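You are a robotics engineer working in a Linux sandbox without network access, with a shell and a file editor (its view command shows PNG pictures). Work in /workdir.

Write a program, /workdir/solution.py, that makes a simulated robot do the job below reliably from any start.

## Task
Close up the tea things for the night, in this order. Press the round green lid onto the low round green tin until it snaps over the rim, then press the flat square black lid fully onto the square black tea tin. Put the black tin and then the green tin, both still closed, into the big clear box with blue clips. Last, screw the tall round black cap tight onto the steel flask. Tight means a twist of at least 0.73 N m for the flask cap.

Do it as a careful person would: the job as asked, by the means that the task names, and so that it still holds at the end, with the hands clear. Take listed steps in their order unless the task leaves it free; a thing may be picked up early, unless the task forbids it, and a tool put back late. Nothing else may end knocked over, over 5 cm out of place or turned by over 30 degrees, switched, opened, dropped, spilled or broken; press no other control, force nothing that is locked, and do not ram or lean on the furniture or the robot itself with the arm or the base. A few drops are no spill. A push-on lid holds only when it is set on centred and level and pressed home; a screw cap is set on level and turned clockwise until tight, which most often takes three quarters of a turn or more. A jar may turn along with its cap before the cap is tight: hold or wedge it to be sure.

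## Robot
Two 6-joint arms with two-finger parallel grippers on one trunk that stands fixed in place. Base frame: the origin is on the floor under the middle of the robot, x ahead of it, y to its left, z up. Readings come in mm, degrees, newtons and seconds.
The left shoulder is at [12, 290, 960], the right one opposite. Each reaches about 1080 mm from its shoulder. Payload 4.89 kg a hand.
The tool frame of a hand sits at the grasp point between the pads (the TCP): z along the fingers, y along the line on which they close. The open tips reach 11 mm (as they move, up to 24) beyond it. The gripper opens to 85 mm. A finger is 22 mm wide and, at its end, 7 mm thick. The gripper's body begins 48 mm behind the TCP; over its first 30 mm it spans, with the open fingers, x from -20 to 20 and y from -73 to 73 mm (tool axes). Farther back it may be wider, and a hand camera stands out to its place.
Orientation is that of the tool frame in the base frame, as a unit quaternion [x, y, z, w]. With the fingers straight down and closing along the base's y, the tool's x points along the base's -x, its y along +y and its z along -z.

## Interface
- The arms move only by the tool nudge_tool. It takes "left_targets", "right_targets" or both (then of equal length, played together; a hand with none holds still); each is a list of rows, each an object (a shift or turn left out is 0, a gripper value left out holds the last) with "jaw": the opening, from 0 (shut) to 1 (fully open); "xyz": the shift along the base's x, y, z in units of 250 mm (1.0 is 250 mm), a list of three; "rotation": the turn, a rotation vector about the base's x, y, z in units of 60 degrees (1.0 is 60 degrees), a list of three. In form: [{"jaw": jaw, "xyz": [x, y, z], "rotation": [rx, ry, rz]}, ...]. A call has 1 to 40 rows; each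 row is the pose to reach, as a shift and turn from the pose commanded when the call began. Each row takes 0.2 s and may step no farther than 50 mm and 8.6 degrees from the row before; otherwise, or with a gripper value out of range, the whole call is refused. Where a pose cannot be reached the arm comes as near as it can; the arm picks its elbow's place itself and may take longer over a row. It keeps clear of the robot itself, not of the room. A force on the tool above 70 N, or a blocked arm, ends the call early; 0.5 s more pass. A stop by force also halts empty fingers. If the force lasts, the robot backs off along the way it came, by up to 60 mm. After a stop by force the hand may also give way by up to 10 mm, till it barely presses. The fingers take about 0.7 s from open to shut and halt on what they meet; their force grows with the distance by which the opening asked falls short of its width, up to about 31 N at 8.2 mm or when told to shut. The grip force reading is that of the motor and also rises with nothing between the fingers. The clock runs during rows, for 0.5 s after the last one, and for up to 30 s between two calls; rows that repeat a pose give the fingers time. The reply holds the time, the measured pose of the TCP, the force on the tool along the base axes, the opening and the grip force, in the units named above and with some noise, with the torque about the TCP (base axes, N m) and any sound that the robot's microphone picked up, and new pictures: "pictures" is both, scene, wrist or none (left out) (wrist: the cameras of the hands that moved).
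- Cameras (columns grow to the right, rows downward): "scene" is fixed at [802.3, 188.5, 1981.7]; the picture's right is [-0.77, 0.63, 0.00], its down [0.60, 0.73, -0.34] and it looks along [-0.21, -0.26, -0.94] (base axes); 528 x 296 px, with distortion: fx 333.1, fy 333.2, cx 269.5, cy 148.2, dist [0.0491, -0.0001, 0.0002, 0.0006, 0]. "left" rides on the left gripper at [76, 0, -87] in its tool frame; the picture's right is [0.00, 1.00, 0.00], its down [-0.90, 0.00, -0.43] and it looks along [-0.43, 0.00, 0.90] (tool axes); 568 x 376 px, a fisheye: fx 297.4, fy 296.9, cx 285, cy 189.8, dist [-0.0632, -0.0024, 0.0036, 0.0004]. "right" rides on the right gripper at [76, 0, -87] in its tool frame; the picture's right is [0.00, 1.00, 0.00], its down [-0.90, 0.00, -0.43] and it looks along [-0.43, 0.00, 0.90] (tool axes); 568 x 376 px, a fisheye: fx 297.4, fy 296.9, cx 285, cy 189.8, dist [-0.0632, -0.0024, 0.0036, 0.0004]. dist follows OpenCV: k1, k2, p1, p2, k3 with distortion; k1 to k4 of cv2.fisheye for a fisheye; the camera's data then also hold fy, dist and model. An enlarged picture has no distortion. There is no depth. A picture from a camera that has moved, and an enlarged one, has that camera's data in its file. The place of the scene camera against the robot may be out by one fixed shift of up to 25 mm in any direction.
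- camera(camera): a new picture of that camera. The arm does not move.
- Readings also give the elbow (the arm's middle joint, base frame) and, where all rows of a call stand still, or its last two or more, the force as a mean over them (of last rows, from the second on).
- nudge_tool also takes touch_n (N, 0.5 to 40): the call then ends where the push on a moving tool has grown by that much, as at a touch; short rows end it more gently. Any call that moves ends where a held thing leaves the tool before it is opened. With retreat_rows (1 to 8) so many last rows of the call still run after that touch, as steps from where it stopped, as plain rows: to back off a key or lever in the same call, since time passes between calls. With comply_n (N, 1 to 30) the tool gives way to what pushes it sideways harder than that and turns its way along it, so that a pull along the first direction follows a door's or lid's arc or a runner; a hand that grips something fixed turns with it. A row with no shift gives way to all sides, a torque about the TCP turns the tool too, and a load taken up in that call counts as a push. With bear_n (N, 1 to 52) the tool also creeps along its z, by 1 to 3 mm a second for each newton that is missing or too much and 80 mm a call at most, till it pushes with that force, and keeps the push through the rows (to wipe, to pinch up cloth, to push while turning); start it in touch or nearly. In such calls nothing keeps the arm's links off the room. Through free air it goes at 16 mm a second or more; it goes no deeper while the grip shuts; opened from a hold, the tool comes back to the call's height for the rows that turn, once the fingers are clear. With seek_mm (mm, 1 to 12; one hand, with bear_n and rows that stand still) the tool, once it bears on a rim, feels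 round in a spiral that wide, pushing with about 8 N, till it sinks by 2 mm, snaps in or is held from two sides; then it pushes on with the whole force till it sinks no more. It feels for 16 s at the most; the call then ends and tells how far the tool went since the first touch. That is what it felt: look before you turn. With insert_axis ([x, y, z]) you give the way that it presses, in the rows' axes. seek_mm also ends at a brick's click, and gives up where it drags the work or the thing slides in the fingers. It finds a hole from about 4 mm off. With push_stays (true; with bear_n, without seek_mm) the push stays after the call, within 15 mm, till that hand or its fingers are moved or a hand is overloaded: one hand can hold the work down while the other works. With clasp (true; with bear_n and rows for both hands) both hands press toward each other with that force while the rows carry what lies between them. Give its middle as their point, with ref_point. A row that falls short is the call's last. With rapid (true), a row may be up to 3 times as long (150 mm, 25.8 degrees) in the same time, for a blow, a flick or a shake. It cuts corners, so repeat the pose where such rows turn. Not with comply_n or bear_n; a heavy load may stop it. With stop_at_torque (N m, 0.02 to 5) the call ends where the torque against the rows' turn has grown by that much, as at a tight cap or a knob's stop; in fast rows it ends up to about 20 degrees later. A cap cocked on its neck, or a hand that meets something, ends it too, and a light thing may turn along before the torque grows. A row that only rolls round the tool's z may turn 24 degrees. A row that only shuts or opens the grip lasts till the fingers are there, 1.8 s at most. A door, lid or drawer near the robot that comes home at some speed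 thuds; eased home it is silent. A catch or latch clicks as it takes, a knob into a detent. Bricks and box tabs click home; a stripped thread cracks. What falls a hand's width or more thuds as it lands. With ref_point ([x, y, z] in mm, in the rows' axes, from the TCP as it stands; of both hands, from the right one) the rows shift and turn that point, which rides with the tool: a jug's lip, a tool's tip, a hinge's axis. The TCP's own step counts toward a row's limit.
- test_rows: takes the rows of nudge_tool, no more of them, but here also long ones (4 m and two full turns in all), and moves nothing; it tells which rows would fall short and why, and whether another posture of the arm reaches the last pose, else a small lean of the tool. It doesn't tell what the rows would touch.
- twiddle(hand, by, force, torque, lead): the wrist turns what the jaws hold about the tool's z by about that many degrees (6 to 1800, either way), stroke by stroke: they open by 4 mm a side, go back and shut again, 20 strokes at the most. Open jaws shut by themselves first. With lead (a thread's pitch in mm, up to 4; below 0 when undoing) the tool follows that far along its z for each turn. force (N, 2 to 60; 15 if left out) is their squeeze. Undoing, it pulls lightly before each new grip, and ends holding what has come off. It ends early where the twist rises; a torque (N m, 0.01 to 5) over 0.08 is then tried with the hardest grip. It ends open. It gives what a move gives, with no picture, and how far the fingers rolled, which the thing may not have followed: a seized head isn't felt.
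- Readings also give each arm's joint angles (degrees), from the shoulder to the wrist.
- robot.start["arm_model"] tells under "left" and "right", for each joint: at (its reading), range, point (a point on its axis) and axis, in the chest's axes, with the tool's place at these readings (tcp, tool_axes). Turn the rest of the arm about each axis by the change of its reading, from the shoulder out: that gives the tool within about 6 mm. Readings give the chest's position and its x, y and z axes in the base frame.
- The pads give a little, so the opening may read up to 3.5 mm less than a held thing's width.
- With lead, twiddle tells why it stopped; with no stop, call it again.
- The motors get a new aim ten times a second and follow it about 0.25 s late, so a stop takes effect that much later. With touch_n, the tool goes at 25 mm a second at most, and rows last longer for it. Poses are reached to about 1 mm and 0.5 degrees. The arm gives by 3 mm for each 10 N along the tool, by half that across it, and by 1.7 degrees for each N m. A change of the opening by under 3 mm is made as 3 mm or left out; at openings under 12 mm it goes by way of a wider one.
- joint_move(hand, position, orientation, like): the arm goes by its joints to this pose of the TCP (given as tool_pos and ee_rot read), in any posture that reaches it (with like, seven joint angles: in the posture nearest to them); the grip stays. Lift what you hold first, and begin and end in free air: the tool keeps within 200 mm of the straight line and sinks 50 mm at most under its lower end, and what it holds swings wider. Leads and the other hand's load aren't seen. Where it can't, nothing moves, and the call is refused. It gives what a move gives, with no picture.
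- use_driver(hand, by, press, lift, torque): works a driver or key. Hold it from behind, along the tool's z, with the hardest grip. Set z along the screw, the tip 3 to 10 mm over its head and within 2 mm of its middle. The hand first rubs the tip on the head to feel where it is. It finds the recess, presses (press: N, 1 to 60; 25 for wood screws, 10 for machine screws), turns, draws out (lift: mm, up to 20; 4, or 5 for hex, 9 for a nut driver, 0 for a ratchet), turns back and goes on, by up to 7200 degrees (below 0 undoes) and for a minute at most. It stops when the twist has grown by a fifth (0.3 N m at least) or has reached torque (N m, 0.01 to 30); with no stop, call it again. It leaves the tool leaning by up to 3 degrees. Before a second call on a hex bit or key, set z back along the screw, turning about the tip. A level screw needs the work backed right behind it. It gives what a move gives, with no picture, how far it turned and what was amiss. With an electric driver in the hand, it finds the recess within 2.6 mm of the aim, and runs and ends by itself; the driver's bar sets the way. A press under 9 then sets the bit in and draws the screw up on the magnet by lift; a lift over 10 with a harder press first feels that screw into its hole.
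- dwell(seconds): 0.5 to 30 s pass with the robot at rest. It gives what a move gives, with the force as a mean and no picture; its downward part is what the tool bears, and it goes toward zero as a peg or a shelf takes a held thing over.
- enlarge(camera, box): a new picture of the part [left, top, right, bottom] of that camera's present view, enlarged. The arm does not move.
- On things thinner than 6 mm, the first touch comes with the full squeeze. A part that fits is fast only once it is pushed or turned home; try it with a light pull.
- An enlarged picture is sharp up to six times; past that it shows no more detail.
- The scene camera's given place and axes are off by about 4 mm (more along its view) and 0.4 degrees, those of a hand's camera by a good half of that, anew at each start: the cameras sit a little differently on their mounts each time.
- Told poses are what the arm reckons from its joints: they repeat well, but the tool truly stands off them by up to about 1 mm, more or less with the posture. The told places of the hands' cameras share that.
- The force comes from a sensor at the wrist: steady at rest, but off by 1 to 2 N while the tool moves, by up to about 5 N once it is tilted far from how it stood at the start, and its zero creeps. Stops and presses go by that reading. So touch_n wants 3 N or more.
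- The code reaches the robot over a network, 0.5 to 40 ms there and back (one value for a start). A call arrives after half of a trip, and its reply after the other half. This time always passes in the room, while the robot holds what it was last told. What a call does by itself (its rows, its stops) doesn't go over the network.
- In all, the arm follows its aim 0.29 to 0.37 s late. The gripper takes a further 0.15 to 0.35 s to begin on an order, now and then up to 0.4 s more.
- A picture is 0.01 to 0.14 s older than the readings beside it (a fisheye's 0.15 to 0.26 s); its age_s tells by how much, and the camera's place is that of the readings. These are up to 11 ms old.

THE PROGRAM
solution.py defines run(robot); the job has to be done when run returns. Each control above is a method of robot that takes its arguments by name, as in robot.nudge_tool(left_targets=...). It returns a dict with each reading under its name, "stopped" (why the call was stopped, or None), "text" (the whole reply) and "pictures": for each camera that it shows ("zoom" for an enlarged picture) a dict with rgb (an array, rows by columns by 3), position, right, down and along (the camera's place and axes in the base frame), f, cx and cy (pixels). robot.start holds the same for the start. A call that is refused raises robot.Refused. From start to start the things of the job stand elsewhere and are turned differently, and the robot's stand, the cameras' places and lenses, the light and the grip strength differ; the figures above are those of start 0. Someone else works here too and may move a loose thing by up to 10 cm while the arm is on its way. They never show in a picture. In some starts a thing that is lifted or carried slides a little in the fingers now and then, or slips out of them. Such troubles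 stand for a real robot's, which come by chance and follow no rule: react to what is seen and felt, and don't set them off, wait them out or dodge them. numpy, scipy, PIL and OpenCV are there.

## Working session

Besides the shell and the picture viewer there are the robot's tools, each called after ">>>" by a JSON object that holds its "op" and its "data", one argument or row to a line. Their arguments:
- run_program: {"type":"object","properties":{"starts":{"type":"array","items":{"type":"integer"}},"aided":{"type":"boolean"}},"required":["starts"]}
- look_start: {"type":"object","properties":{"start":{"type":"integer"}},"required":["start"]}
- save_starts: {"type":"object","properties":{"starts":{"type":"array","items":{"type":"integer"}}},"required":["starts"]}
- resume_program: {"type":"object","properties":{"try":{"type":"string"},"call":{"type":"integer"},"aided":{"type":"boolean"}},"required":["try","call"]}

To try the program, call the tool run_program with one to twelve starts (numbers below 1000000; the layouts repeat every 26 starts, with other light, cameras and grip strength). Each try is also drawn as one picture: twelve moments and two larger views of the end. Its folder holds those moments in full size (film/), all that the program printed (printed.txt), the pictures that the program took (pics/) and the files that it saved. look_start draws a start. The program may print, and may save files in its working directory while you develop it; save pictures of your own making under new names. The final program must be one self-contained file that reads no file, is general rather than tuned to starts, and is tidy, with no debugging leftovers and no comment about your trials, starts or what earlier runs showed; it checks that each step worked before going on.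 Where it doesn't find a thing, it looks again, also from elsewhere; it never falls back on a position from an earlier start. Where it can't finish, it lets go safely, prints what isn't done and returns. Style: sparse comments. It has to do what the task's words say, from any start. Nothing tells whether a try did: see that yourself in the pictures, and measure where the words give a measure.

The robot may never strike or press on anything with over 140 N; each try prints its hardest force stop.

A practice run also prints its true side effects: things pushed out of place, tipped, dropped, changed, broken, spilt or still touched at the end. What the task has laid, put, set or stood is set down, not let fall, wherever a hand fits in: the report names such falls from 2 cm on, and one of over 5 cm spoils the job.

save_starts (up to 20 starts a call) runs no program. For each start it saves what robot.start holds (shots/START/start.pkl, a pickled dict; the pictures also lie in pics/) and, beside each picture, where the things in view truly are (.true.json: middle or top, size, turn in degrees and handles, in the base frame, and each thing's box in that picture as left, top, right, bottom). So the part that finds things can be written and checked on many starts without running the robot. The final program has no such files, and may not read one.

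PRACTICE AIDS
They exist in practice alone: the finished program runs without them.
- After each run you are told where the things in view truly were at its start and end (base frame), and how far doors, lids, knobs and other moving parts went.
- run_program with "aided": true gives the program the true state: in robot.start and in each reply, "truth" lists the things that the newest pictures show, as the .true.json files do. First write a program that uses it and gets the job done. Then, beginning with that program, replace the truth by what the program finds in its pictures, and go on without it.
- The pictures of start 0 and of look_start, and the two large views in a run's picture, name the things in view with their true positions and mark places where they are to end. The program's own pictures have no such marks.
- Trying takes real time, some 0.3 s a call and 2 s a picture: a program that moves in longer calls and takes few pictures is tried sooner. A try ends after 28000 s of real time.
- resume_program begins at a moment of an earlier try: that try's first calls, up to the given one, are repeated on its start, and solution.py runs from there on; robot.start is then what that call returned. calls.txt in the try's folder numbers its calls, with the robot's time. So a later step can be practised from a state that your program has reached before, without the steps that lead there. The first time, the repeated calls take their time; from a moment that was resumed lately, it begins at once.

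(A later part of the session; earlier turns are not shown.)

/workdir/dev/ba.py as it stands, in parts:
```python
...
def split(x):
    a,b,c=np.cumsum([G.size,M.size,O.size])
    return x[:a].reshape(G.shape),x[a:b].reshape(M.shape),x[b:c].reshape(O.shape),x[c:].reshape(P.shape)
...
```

View /workdir/pics/ends048.png

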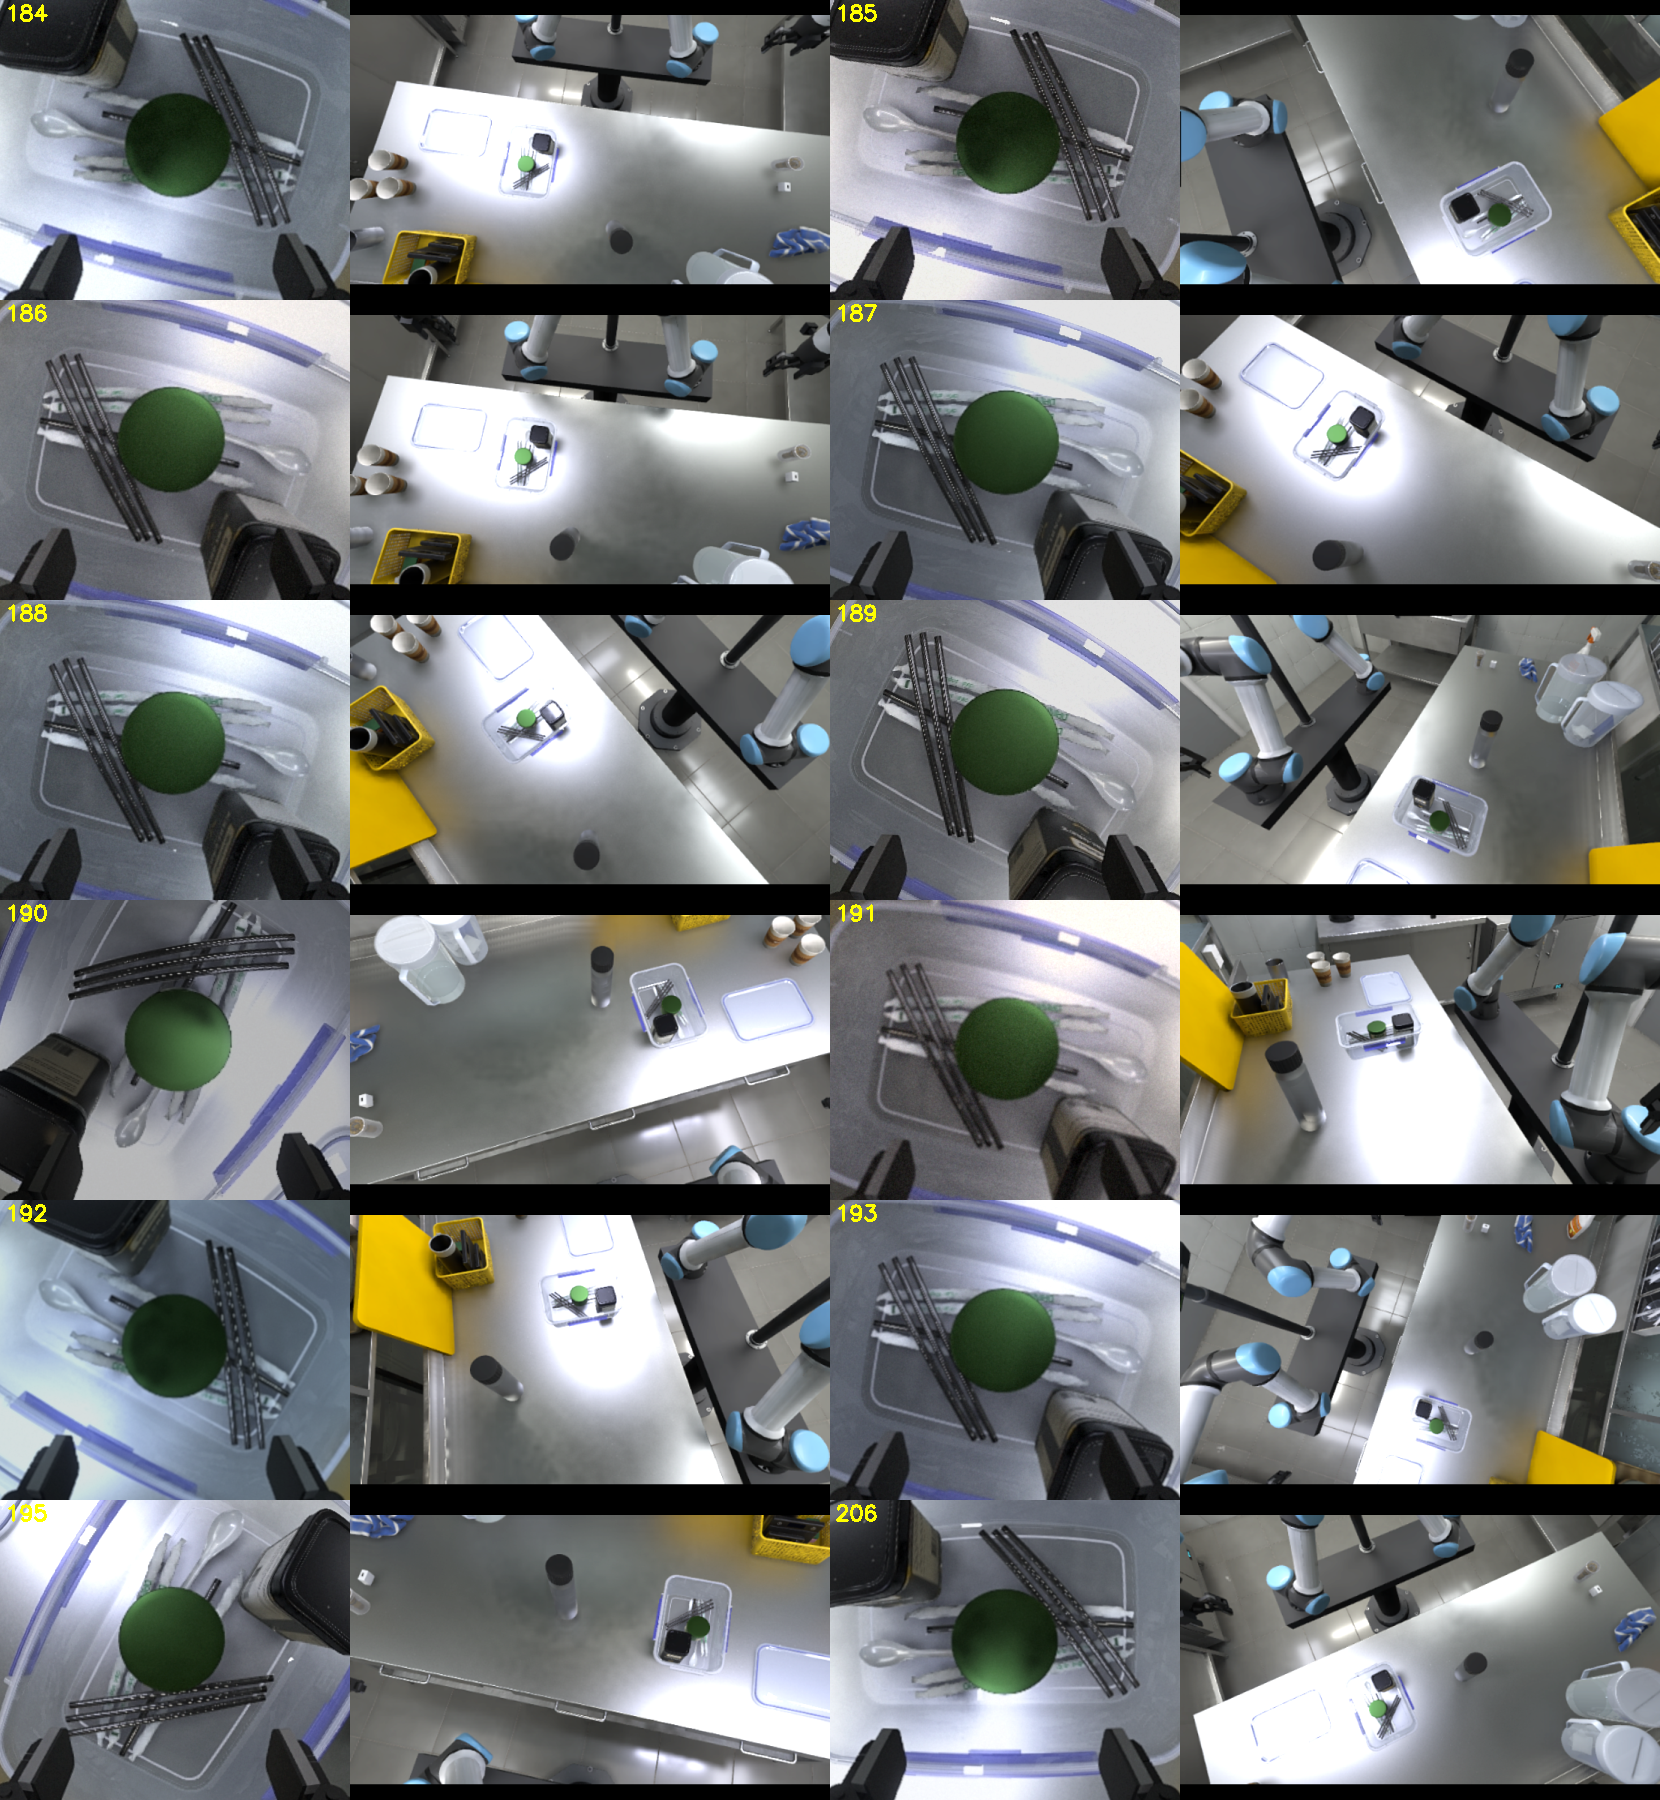

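>>> {"op": "run_program", "data": {
  "starts": [194,196,197,198,199,200,201,202,203,204,205,207]
}}

```text
start 194: the program ran to its end; ended at 511 s after 263 calls; force stops 0; side effects: none; picture: runs/049_start194/film.png
truly, at the start (base frame, mm): matcha tin middle [491.0, 392.0, 872.0], turned 97.0 degrees; tea tin middle [861.0, 323.0, 906.0], turned 145.0 degrees; clip box middle [746.0, -200.0, 900.0], turned -90.0 degrees; steel flask middle [710.0, 145.0, 990.0], turned -98.0 degrees; lid middle [600.0, 420.0, 859.0], turned -90.0 degrees
truly, at the end (base frame, mm): matcha tin middle [760.0, -225.0, 883.0], turned -98.0 degrees; tea tin middle [662.0, -154.0, 910.0], turned 89.0 degrees; clip box middle [746.0, -200.0, 900.0], turned -90.0 degrees; steel flask middle [712.0, 146.0, 990.0], turned -97.0 degrees
truly, parts that move: right box clip turns from 0 (shut) to 198 (open) degrees: 196.7 at the start, 196.7 to 196.7 on the way, 196.7 at the end; left box clip turns from 0 (shut) to 198 (open) degrees: 196.7 at the start, 196.7 to 196.7 on the way, 196.7 at the end; middle bench drawer slides from 0 (shut) to 340 (open) mm: 0 at the start, 0 to 0 on the way, 0 at the end; left bench drawer slides from 0 (shut) to 340 (open) mm: 0 at the start, 0 to 0 on the way, 0 at the end
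Done.

start 196: the program ran to its end; ended at 489 s after 235 calls; force stops 0; side effects: none; picture: runs/049_start196/film.png
truly, at the start (base frame, mm): matcha tin middle [434.0, 247.0, 872.0], turned 174.0 degrees; tea tin middle [848.0, 342.0, 906.0], turned -10.0 degrees; clip box middle [696.0, -250.0, 900.0], turned -90.0 degrees; steel flask middle [643.0, 230.0, 990.0], turned -151.0 degrees
truly, at the end (base frame, mm): matcha tin middle [708.0, -274.0, 883.0], turned -126.0 degrees; tea tin middle [612.0, -205.0, 910.0], turned -90.0 degrees; clip box middle [696.0, -250.0, 900.0], turned -90.0 degrees; steel flask middle [643.0, 230.0, 990.0], turned -151.0 degrees
truly, parts that move: left box clip turns from 0 (shut) to 198 (open) degrees: 196.7 at the start, 196.7 to 196.7 on the way, 196.7 at the end; right box clip turns from 0 (shut) to 198 (open) degrees: 196.7 at the start, 196.7 to 196.7 on the way, 196.7 at the end; middle bench drawer slides from 0 (shut) to 340 (open) mm: 0 at the start, 0 to 0 on the way, 0 at the end; left bench drawer slides from 0 (shut) to 340 (open) mm: 0 at the start, 0 to 0 on the way, 0 at the end
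Done.

start 197: the program ran to its end; ended at 552 s after 274 calls; force stops 0; side effects: none; picture: runs/049_start197/film.png
truly, at the start (base frame, mm): matcha tin middle [511.0, -132.0, 872.0], turned 4.0 degrees; tea tin middle [659.0, 338.0, 906.0], turned -6.0 degrees; clip box middle [646.0, -350.0, 900.0], turned -90.0 degrees; steel flask middle [979.0, 9.0, 990.0], turned 44.0 degrees; matcha tin lid middle [450.0, -40.0, 856.0], turned -90.0 degrees
truly, at the end (base frame, mm): matcha tin middle [658.0, -375.0, 883.0], turned 80.0 degrees; tea tin middle [561.0, -306.0, 910.0], turned -90.0 degrees; clip box middle [646.0, -350.0, 900.0], turned -90.0 degrees; steel flask middle [979.0, 9.0, 990.0], turned 44.0 degrees; whisk tube lid middle [500.0, 800.0, 949.0], turned -90.0 degrees
truly, parts that move: left box clip turns from 0 (shut) to 198 (open) degrees: 196.7 at the start, 196.7 to 196.7 on the way, 196.7 at the end; right box clip turns from 0 (shut) to 198 (open) degrees: 196.7 at the start, 196.7 to 196.7 on the way, 196.7 at the end
Done.

start 198: the program ran to its end; ended at 580 s after 302 calls; force stops 0; side effects: none; picture: runs/049_start198/film.png
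truly, at the start (base frame, mm): matcha tin middle [787.0, 94.0, 872.0], turned 140.0 degrees; tea tin middle [887.0, 256.0, 906.0], turned 37.0 degrees; clip box middle [796.0, -300.0, 900.0], turned -90.0 degrees; steel flask middle [1005.0, 234.0, 990.0], turned 89.0 degrees; lid middle [650.0, 320.0, 859.0], turned -90.0 degrees
truly, at the end (base frame, mm): matcha tin middle [809.0, -324.0, 883.0], turned -145.0 degrees; tea tin middle [711.0, -254.0, 910.0], turned -89.0 degrees; clip box middle [796.0, -300.0, 900.0], turned -90.0 degrees; steel flask middle [1004.0, 235.0, 990.0], turned 89.0 degrees
truly, parts that move: left box clip turns from 0 (shut) to 198 (open) degrees: 196.7 at the start, 196.7 to 196.7 on the way, 196.7 at the end; right box clip turns from 0 (shut) to 198 (open) degrees: 196.7 at the start, 196.7 to 196.7 on the way, 196.7 at the end
Done.

start 199: the program ran to its end; ended at 486 s after 241 calls; force stops 0; side effects: none; picture: runs/049_start199/film.png
truly, at the start (base frame, mm): matcha tin middle [369.0, 146.0, 872.0], turned -10.0 degrees; tea tin middle [788.0, 303.0, 906.0], turned 144.0 degrees; clip box middle [546.0, -350.0, 900.0], turned -90.0 degrees; steel flask middle [817.0, -177.0, 990.0], turned 137.0 degrees; left box clip middle [550.0, -237.0, 922.0], turned to 196.7 degrees (shut 0.0, open 198.0); flask cap middle [500.0, -120.0, 873.0], turned -90.0 degrees; lid middle [400.0, 270.0, 859.0], turned -90.0 degrees; matcha tin lid middle [350.0, -40.0, 856.0], turned -90.0 degrees; paper-wrapped straw middle [572.0, -349.0, 857.0], turned 0.0 degrees; china spoon middle [478.0, -386.0, 859.0], turned 178.0 degrees
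truly, at the end (base frame, mm): matcha tin middle [554.0, -373.0, 883.0], turned 50.0 degrees; tea tin middle [461.0, -306.0, 910.0], turned 90.0 degrees; clip box middle [546.0, -350.0, 900.0], turned -90.0 degrees; steel flask middle [818.0, -179.0, 990.0], turned 135.0 degrees; whisk tube lid middle [400.0, 800.0, 949.0], turned -90.0 degrees; lid middle [461.0, -306.0, 961.0], turned -180.0 degrees; bamboo whisk middle [400.0, 800.0, 902.0], turned -90.0 degrees; right box clip middle [550.0, -464.0, 922.0], turned to 196.7 degrees (shut 0.0, open 198.0); whisk tube middle [400.0, 800.0, 901.0], turned -90.0 degrees
truly, parts that move: left box clip turns from 0 (shut) to 198 (open) degrees: 196.7 at the start, 196.7 to 196.7 on the way, 196.7 at the end; right box clip turns from 0 (shut) to 198 (open) degrees: 196.7 at the start, 196.7 to 196.7 on the way, 196.7 at the end
Done.

start 200: the program ran to its end; ended at 527 s after 244 calls; force stops 0; side effects: none; picture: runs/049_start200/film.png
truly, at the start (base frame, mm): matcha tin middle [660.0, 200.0, 872.0], turned 108.0 degrees; tea tin middle [861.0, 120.0, 906.0], turned -66.0 degrees; clip box middle [846.0, -300.0, 900.0], turned -90.0 degrees; steel flask middle [755.0, 59.0, 990.0], turned -8.0 degrees
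truly, at the end (base frame, mm): matcha tin middle [857.0, -324.0, 883.0], turned -57.0 degrees; tea tin middle [761.0, -255.0, 910.0], turned 0.0 degrees; clip box middle [846.0, -300.0, 900.0], turned -90.0 degrees; steel flask middle [756.0, 58.0, 990.0], turned -8.0 degrees
truly, parts that move: left box clip turns from 0 (shut) to 198 (open) degrees: 196.7 at the start, 196.7 to 196.7 on the way, 196.7 at the end; middle bench drawer slides from 0 (shut) to 340 (open) mm: 0 at the start, 0 to 0 on the way, 0 at the end; right box clip turns from 0 (shut) to 198 (open) degrees: 196.7 at the start, 196.7 to 196.7 on the way, 196.7 at the end
Done.

start 201: the program ran to its end; ended at 842 s after 369 calls; force stops 0; side effects: none; picture: runs/049_start201/film.png
truly, at the start (base frame, mm): matcha tin middle [527.0, 101.0, 872.0], turned -3.0 degrees; tea tin middle [629.0, 108.0, 906.0], turned -60.0 degrees; clip box middle [646.0, -350.0, 900.0], turned -90.0 degrees; steel flask middle [983.0, -21.0, 990.0], turned -59.0 degrees
truly, at the end (base frame, mm): matcha tin middle [657.0, -374.0, 883.0], turned 72.0 degrees; tea tin middle [561.0, -305.0, 910.0], turned 1.0 degrees; clip box middle [646.0, -350.0, 900.0], turned -90.0 degrees; steel flask middle [985.0, -21.0, 990.0], turned -60.0 degrees; whisk tube lid middle [500.0, 800.0, 949.0], turned -90.0 degrees
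truly, parts that move: left box clip turns from 0 (shut) to 198 (open) degrees: 196.7 at the start, 196.7 to 196.7 on the way, 196.7 at the end; right box clip turns from 0 (shut) to 198 (open) degrees: 196.7 at the start, 196.7 to 196.7 on the way, 196.7 at the end; middle bench drawer slides from 0 (shut) to 340 (open) mm: 0 at the start, 0 to 0 on the way, 0 at the end
Trouble: the right arm was stopped in row 16 (right hand): the held thing left the tool; the commanded pose is now the measured one.
Trouble: the right hand has no room to press on the cap.
Trouble: the right hand has no room to press on the cap.
Trouble: the right hand has no room to press on the cap.
Trouble: the right hand has no room to press on the cap.
Not done: screwing the cap onto the flask.

start 202: the program ran to its end; ended at 529 s after 269 calls; force stops 0; side effects: none; picture: runs/049_start202/film.png
truly, at the start (base frame, mm): matcha tin middle [720.0, 121.0, 872.0], turned 11.0 degrees; tea tin middle [795.0, 411.0, 906.0], turned -47.0 degrees; clip box middle [796.0, -250.0, 900.0], turned -90.0 degrees; steel flask middle [965.0, 193.0, 990.0], turned 3.0 degrees
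truly, at the end (base frame, mm): matcha tin middle [808.0, -276.0, 883.0], turned 86.0 degrees; tea tin middle [712.0, -204.0, 910.0], turned -180.0 degrees; clip box middle [796.0, -250.0, 900.0], turned -90.0 degrees; steel flask middle [967.0, 194.0, 990.0], turned 7.0 degrees
truly, parts that move: left box clip turns from 0 (shut) to 198 (open) degrees: 196.7 at the start, 196.7 to 196.7 on the way, 196.7 at the end; right box clip turns from 0 (shut) to 198 (open) degrees: 196.7 at the start, 196.7 to 196.7 on the way, 196.7 at the end
Done.

start 203: the program ran to its end; ended at 824 s after 394 calls; force stops 0; side effects: none; picture: runs/049_start203/film.png
truly, at the start (base frame, mm): matcha tin middle [480.0, 284.0, 872.0], turned -83.0 degrees; tea tin middle [795.0, 416.0, 906.0], turned -176.0 degrees; clip box middle [746.0, -300.0, 900.0], turned -90.0 degrees; steel flask middle [934.0, 182.0, 990.0], turned 24.0 degrees; matcha tin lid middle [550.0, 10.0, 856.0], turned -90.0 degrees; lid middle [600.0, 320.0, 859.0], turned -90.0 degrees; left box clip middle [750.0, -187.0, 922.0], turned to 196.7 degrees (shut 0.0, open 198.0); flask cap middle [700.0, -70.0, 873.0], turned -90.0 degrees
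truly, at the end (base frame, mm): matcha tin middle [760.0, -324.0, 883.0], turned -23.0 degrees; tea tin middle [662.0, -257.0, 910.0], turned 90.0 degrees; clip box middle [746.0, -300.0, 900.0], turned -90.0 degrees; steel flask middle [935.0, 180.0, 990.0], turned 22.0 degrees
truly, parts that move: left box clip turns from 0 (shut) to 198 (open) degrees: 196.7 at the start, 196.7 to 196.7 on the way, 196.7 at the end; right box clip turns from 0 (shut) to 198 (open) degrees: 196.7 at the start, 196.7 to 196.7 on the way, 196.7 at the end; middle bench drawer slides from 0 (shut) to 340 (open) mm: 0 at the start, 0 to 0 on the way, 0 at the end; left bench drawer slides from 0 (shut) to 340 (open) mm: 0 at the start, 0 to 0 on the way, 0 at the end
Trouble: the left arm was stopped in row 10 (left hand): the held thing left the tool; the commanded pose is now the measured one.
Trouble: the right arm was stopped in row 11 (right hand): the held thing left the tool; the commanded pose is now the measured one.
Done.

start 204: the program ran to its end; ended at 816 s after 371 calls; force stops 0; side effects: none; picture: runs/049_start204/film.png
truly, at the start (base frame, mm): matcha tin middle [544.0, 83.0, 872.0], turned 169.0 degrees; tea tin middle [816.0, 100.0, 906.0], turned 78.0 degrees; clip box middle [746.0, -350.0, 900.0], turned -90.0 degrees; steel flask middle [1009.0, 147.0, 990.0], turned 160.0 degrees
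truly, at the end (base frame, mm): matcha tin middle [755.0, -375.0, 883.0], turned -117.0 degrees; tea tin middle [662.0, -304.0, 910.0], turned -1.0 degrees; clip box middle [746.0, -350.0, 900.0], turned -90.0 degrees; steel flask middle [1008.0, 146.0, 990.0], turned 157.0 degrees
truly, parts that move: left box clip turns from 0 (shut) to 198 (open) degrees: 196.7 at the start, 196.7 to 198 on the way, 198 at the end; middle bench drawer slides from 0 (shut) to 340 (open) mm: 0 at the start, 0 to 0 on the way, 0 at the end; right box clip turns from 0 (shut) to 198 (open) degrees: 196.7 at the start, 196.7 to 196.7 on the way, 196.7 at the end
Trouble: the right arm was stopped in row 8 (right hand): the held thing left the tool; the commanded pose is now the measured one.
Trouble: the cap is not where it was seen.
Trouble: the cap is not where it was seen.
Trouble: the cap is not where it was seen.
Trouble: the cap is not where it was seen.
Not done: screwing the cap onto the flask.

start 205: the program ran to its end; ended at 592 s after 316 calls; force stops 0; side effects: none; picture: runs/049_start205/film.png
truly, at the start (base frame, mm): matcha tin middle [671.0, 234.0, 872.0], turned 128.0 degrees; tea tin middle [776.0, 482.0, 906.0], turned 106.0 degrees; clip box middle [746.0, -250.0, 900.0], turned -90.0 degrees; steel flask middle [970.0, -97.0, 990.0], turned 95.0 degrees; lid middle [600.0, 370.0, 859.0], turned -90.0 degrees
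truly, at the end (base frame, mm): matcha tin middle [757.0, -273.0, 883.0], turned 98.0 degrees; tea tin middle [660.0, -205.0, 910.0], turned 0.0 degrees; clip box middle [746.0, -250.0, 900.0], turned -90.0 degrees; steel flask middle [971.0, -98.0, 990.0], turned 90.0 degrees
truly, parts that move: left box clip turns from 0 (shut) to 198 (open) degrees: 196.7 at the start, 196.7 to 196.7 on the way, 196.7 at the end; right box clip turns from 0 (shut) to 198 (open) degrees: 196.7 at the start, 196.7 to 196.7 on the way, 196.7 at the end
Done.

start 207: the program ran to its end; ended at 528 s after 276 calls; force stops 0; side effects: none; picture: runs/049_start207/film.png
truly, at the start (base frame, mm): matcha tin middle [409.0, 319.0, 872.0], turned -172.0 degrees; tea tin middle [812.0, 380.0, 906.0], turned -131.0 degrees; clip box middle [696.0, -300.0, 900.0], turned -90.0 degrees; steel flask middle [874.0, 235.0, 990.0], turned -89.0 degrees; lid middle [550.0, 320.0, 859.0], turned -90.0 degrees; matcha tin lid middle [500.0, 10.0, 856.0], turned -90.0 degrees
truly, at the end (base frame, mm): matcha tin middle [704.0, -324.0, 883.0], turned -127.0 degrees; tea tin middle [612.0, -255.0, 910.0], turned 90.0 degrees; clip box middle [696.0, -300.0, 900.0], turned -90.0 degrees; steel flask middle [874.0, 235.0, 990.0], turned -90.0 degrees
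truly, parts that move: left box clip turns from 0 (shut) to 198 (open) degrees: 196.7 at the start, 196.7 to 196.7 on the way, 196.7 at the end; right box clip turns from 0 (shut) to 198 (open) degrees: 196.7 at the start, 196.7 to 196.7 on the way, 196.7 at the end; middle bench drawer slides from 0 (shut) to 340 (open) mm: 0 at the start, 0 to 0 on the way, 0 at the end; left bench drawer slides from 0 (shut) to 340 (open) mm: 0 at the start, 0 to 0 on the way, 0 at the end
Done.
```

```bash
cd /workdir && cat > dev/strip.py <<'E'
import sys, glob
from PIL import Image, ImageDraw
run, first, count = sys.argv[1], int(sys.argv[2]), int(sys.argv[3])
cols = int(sys.argv[4]) if len(sys.argv) > 4 else 4
d = glob.glob(f'/workdir/runs/{run}')[0]
fs = [f for f in sorted(glob.glob(d + '/pics/*_*.png')) if int(f.split('/')[-1].split('_')[0]) >= first][:count]
W = 1800 // cols; H = W * 376 // 568
im = Image.new('RGB', (W * cols, H * ((len(fs) + cols - 1) // cols)))
for i, f in enumerate(fs):
    p = Image.open(f).resize((W, H)); ImageDraw.Draw(p).text((5, 5), f.split('/')[-1][:-4], fill=(255, 255, 0)); im.paste(p, (W * (i % cols), H * (i // cols)))
im.save('/workdir/pics/' + (sys.argv[5] if len(sys.argv) > 5 else 'strip') + '.png')
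E
for s in 201 204; do ls runs/049_start$s/pics/*.png | xargs -n1 basename | sed 's/.png//' | tr '\n' ' '; echo; done; python dev/strip.py 049_start201 240 12 4 s201; python dev/strip.py 049_start204 240 16 4 s204
```

```text
000_left 000_right 000_scene 005_right 008_right 012_right 018_left 020_left 024_left 028_left 031_left 033_left 036_left 038_left 046_left 049_left 058_left 068_left 081_left 083_left 097_left 108_right 111_right 113_right 115_right 118_right 120_right 123_right 130_right 132_right 140_right 142_right 145_right 152_right 154_right 163_right 165_right 170_left 173_left 192_left 196_left 243_right 263_right 265_right 268_right 273_left 275_left 278_left 283_right 286_right 288_right 291_right 296_left 298_left 301_left 305_right 309_right 311_right 314_right 318_left 320_left 324_left 328_right 331_right 333_right 337_right 341_left 343_left 346_left 351_right 354_right 356_right 359_right 364_left 366_left 369_left 372_left 374_left 
000_left 000_right 000_scene 005_right 008_right 012_right 018_left 020_left 024_left 028_left 031_left 033_left 036_left 038_left 046_left 048_left 057_left 067_left 080_left 082_left 088_left 093_left 105_right 107_right 109_right 112_right 114_right 117_right 119_right 127_right 129_right 138_right 140_right 143_right 154_right 156_right 164_right 166_right 171_left 174_left 232_right 248_right 250_right 254_right 258_left 260_left 264_left 268_right 271_right 274_right 276_right 279_right 284_left 286_left 289_left 293_left 295_left 298_right 300_right 304_right 308_left 310_left 313_left 317_left 319_left 322_right 324_right 327_right 332_left 334_left 337_left 342_right 344_right 347_right 349_right 352_right 357_left 359_left 362_left 365_left 367_left 
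```

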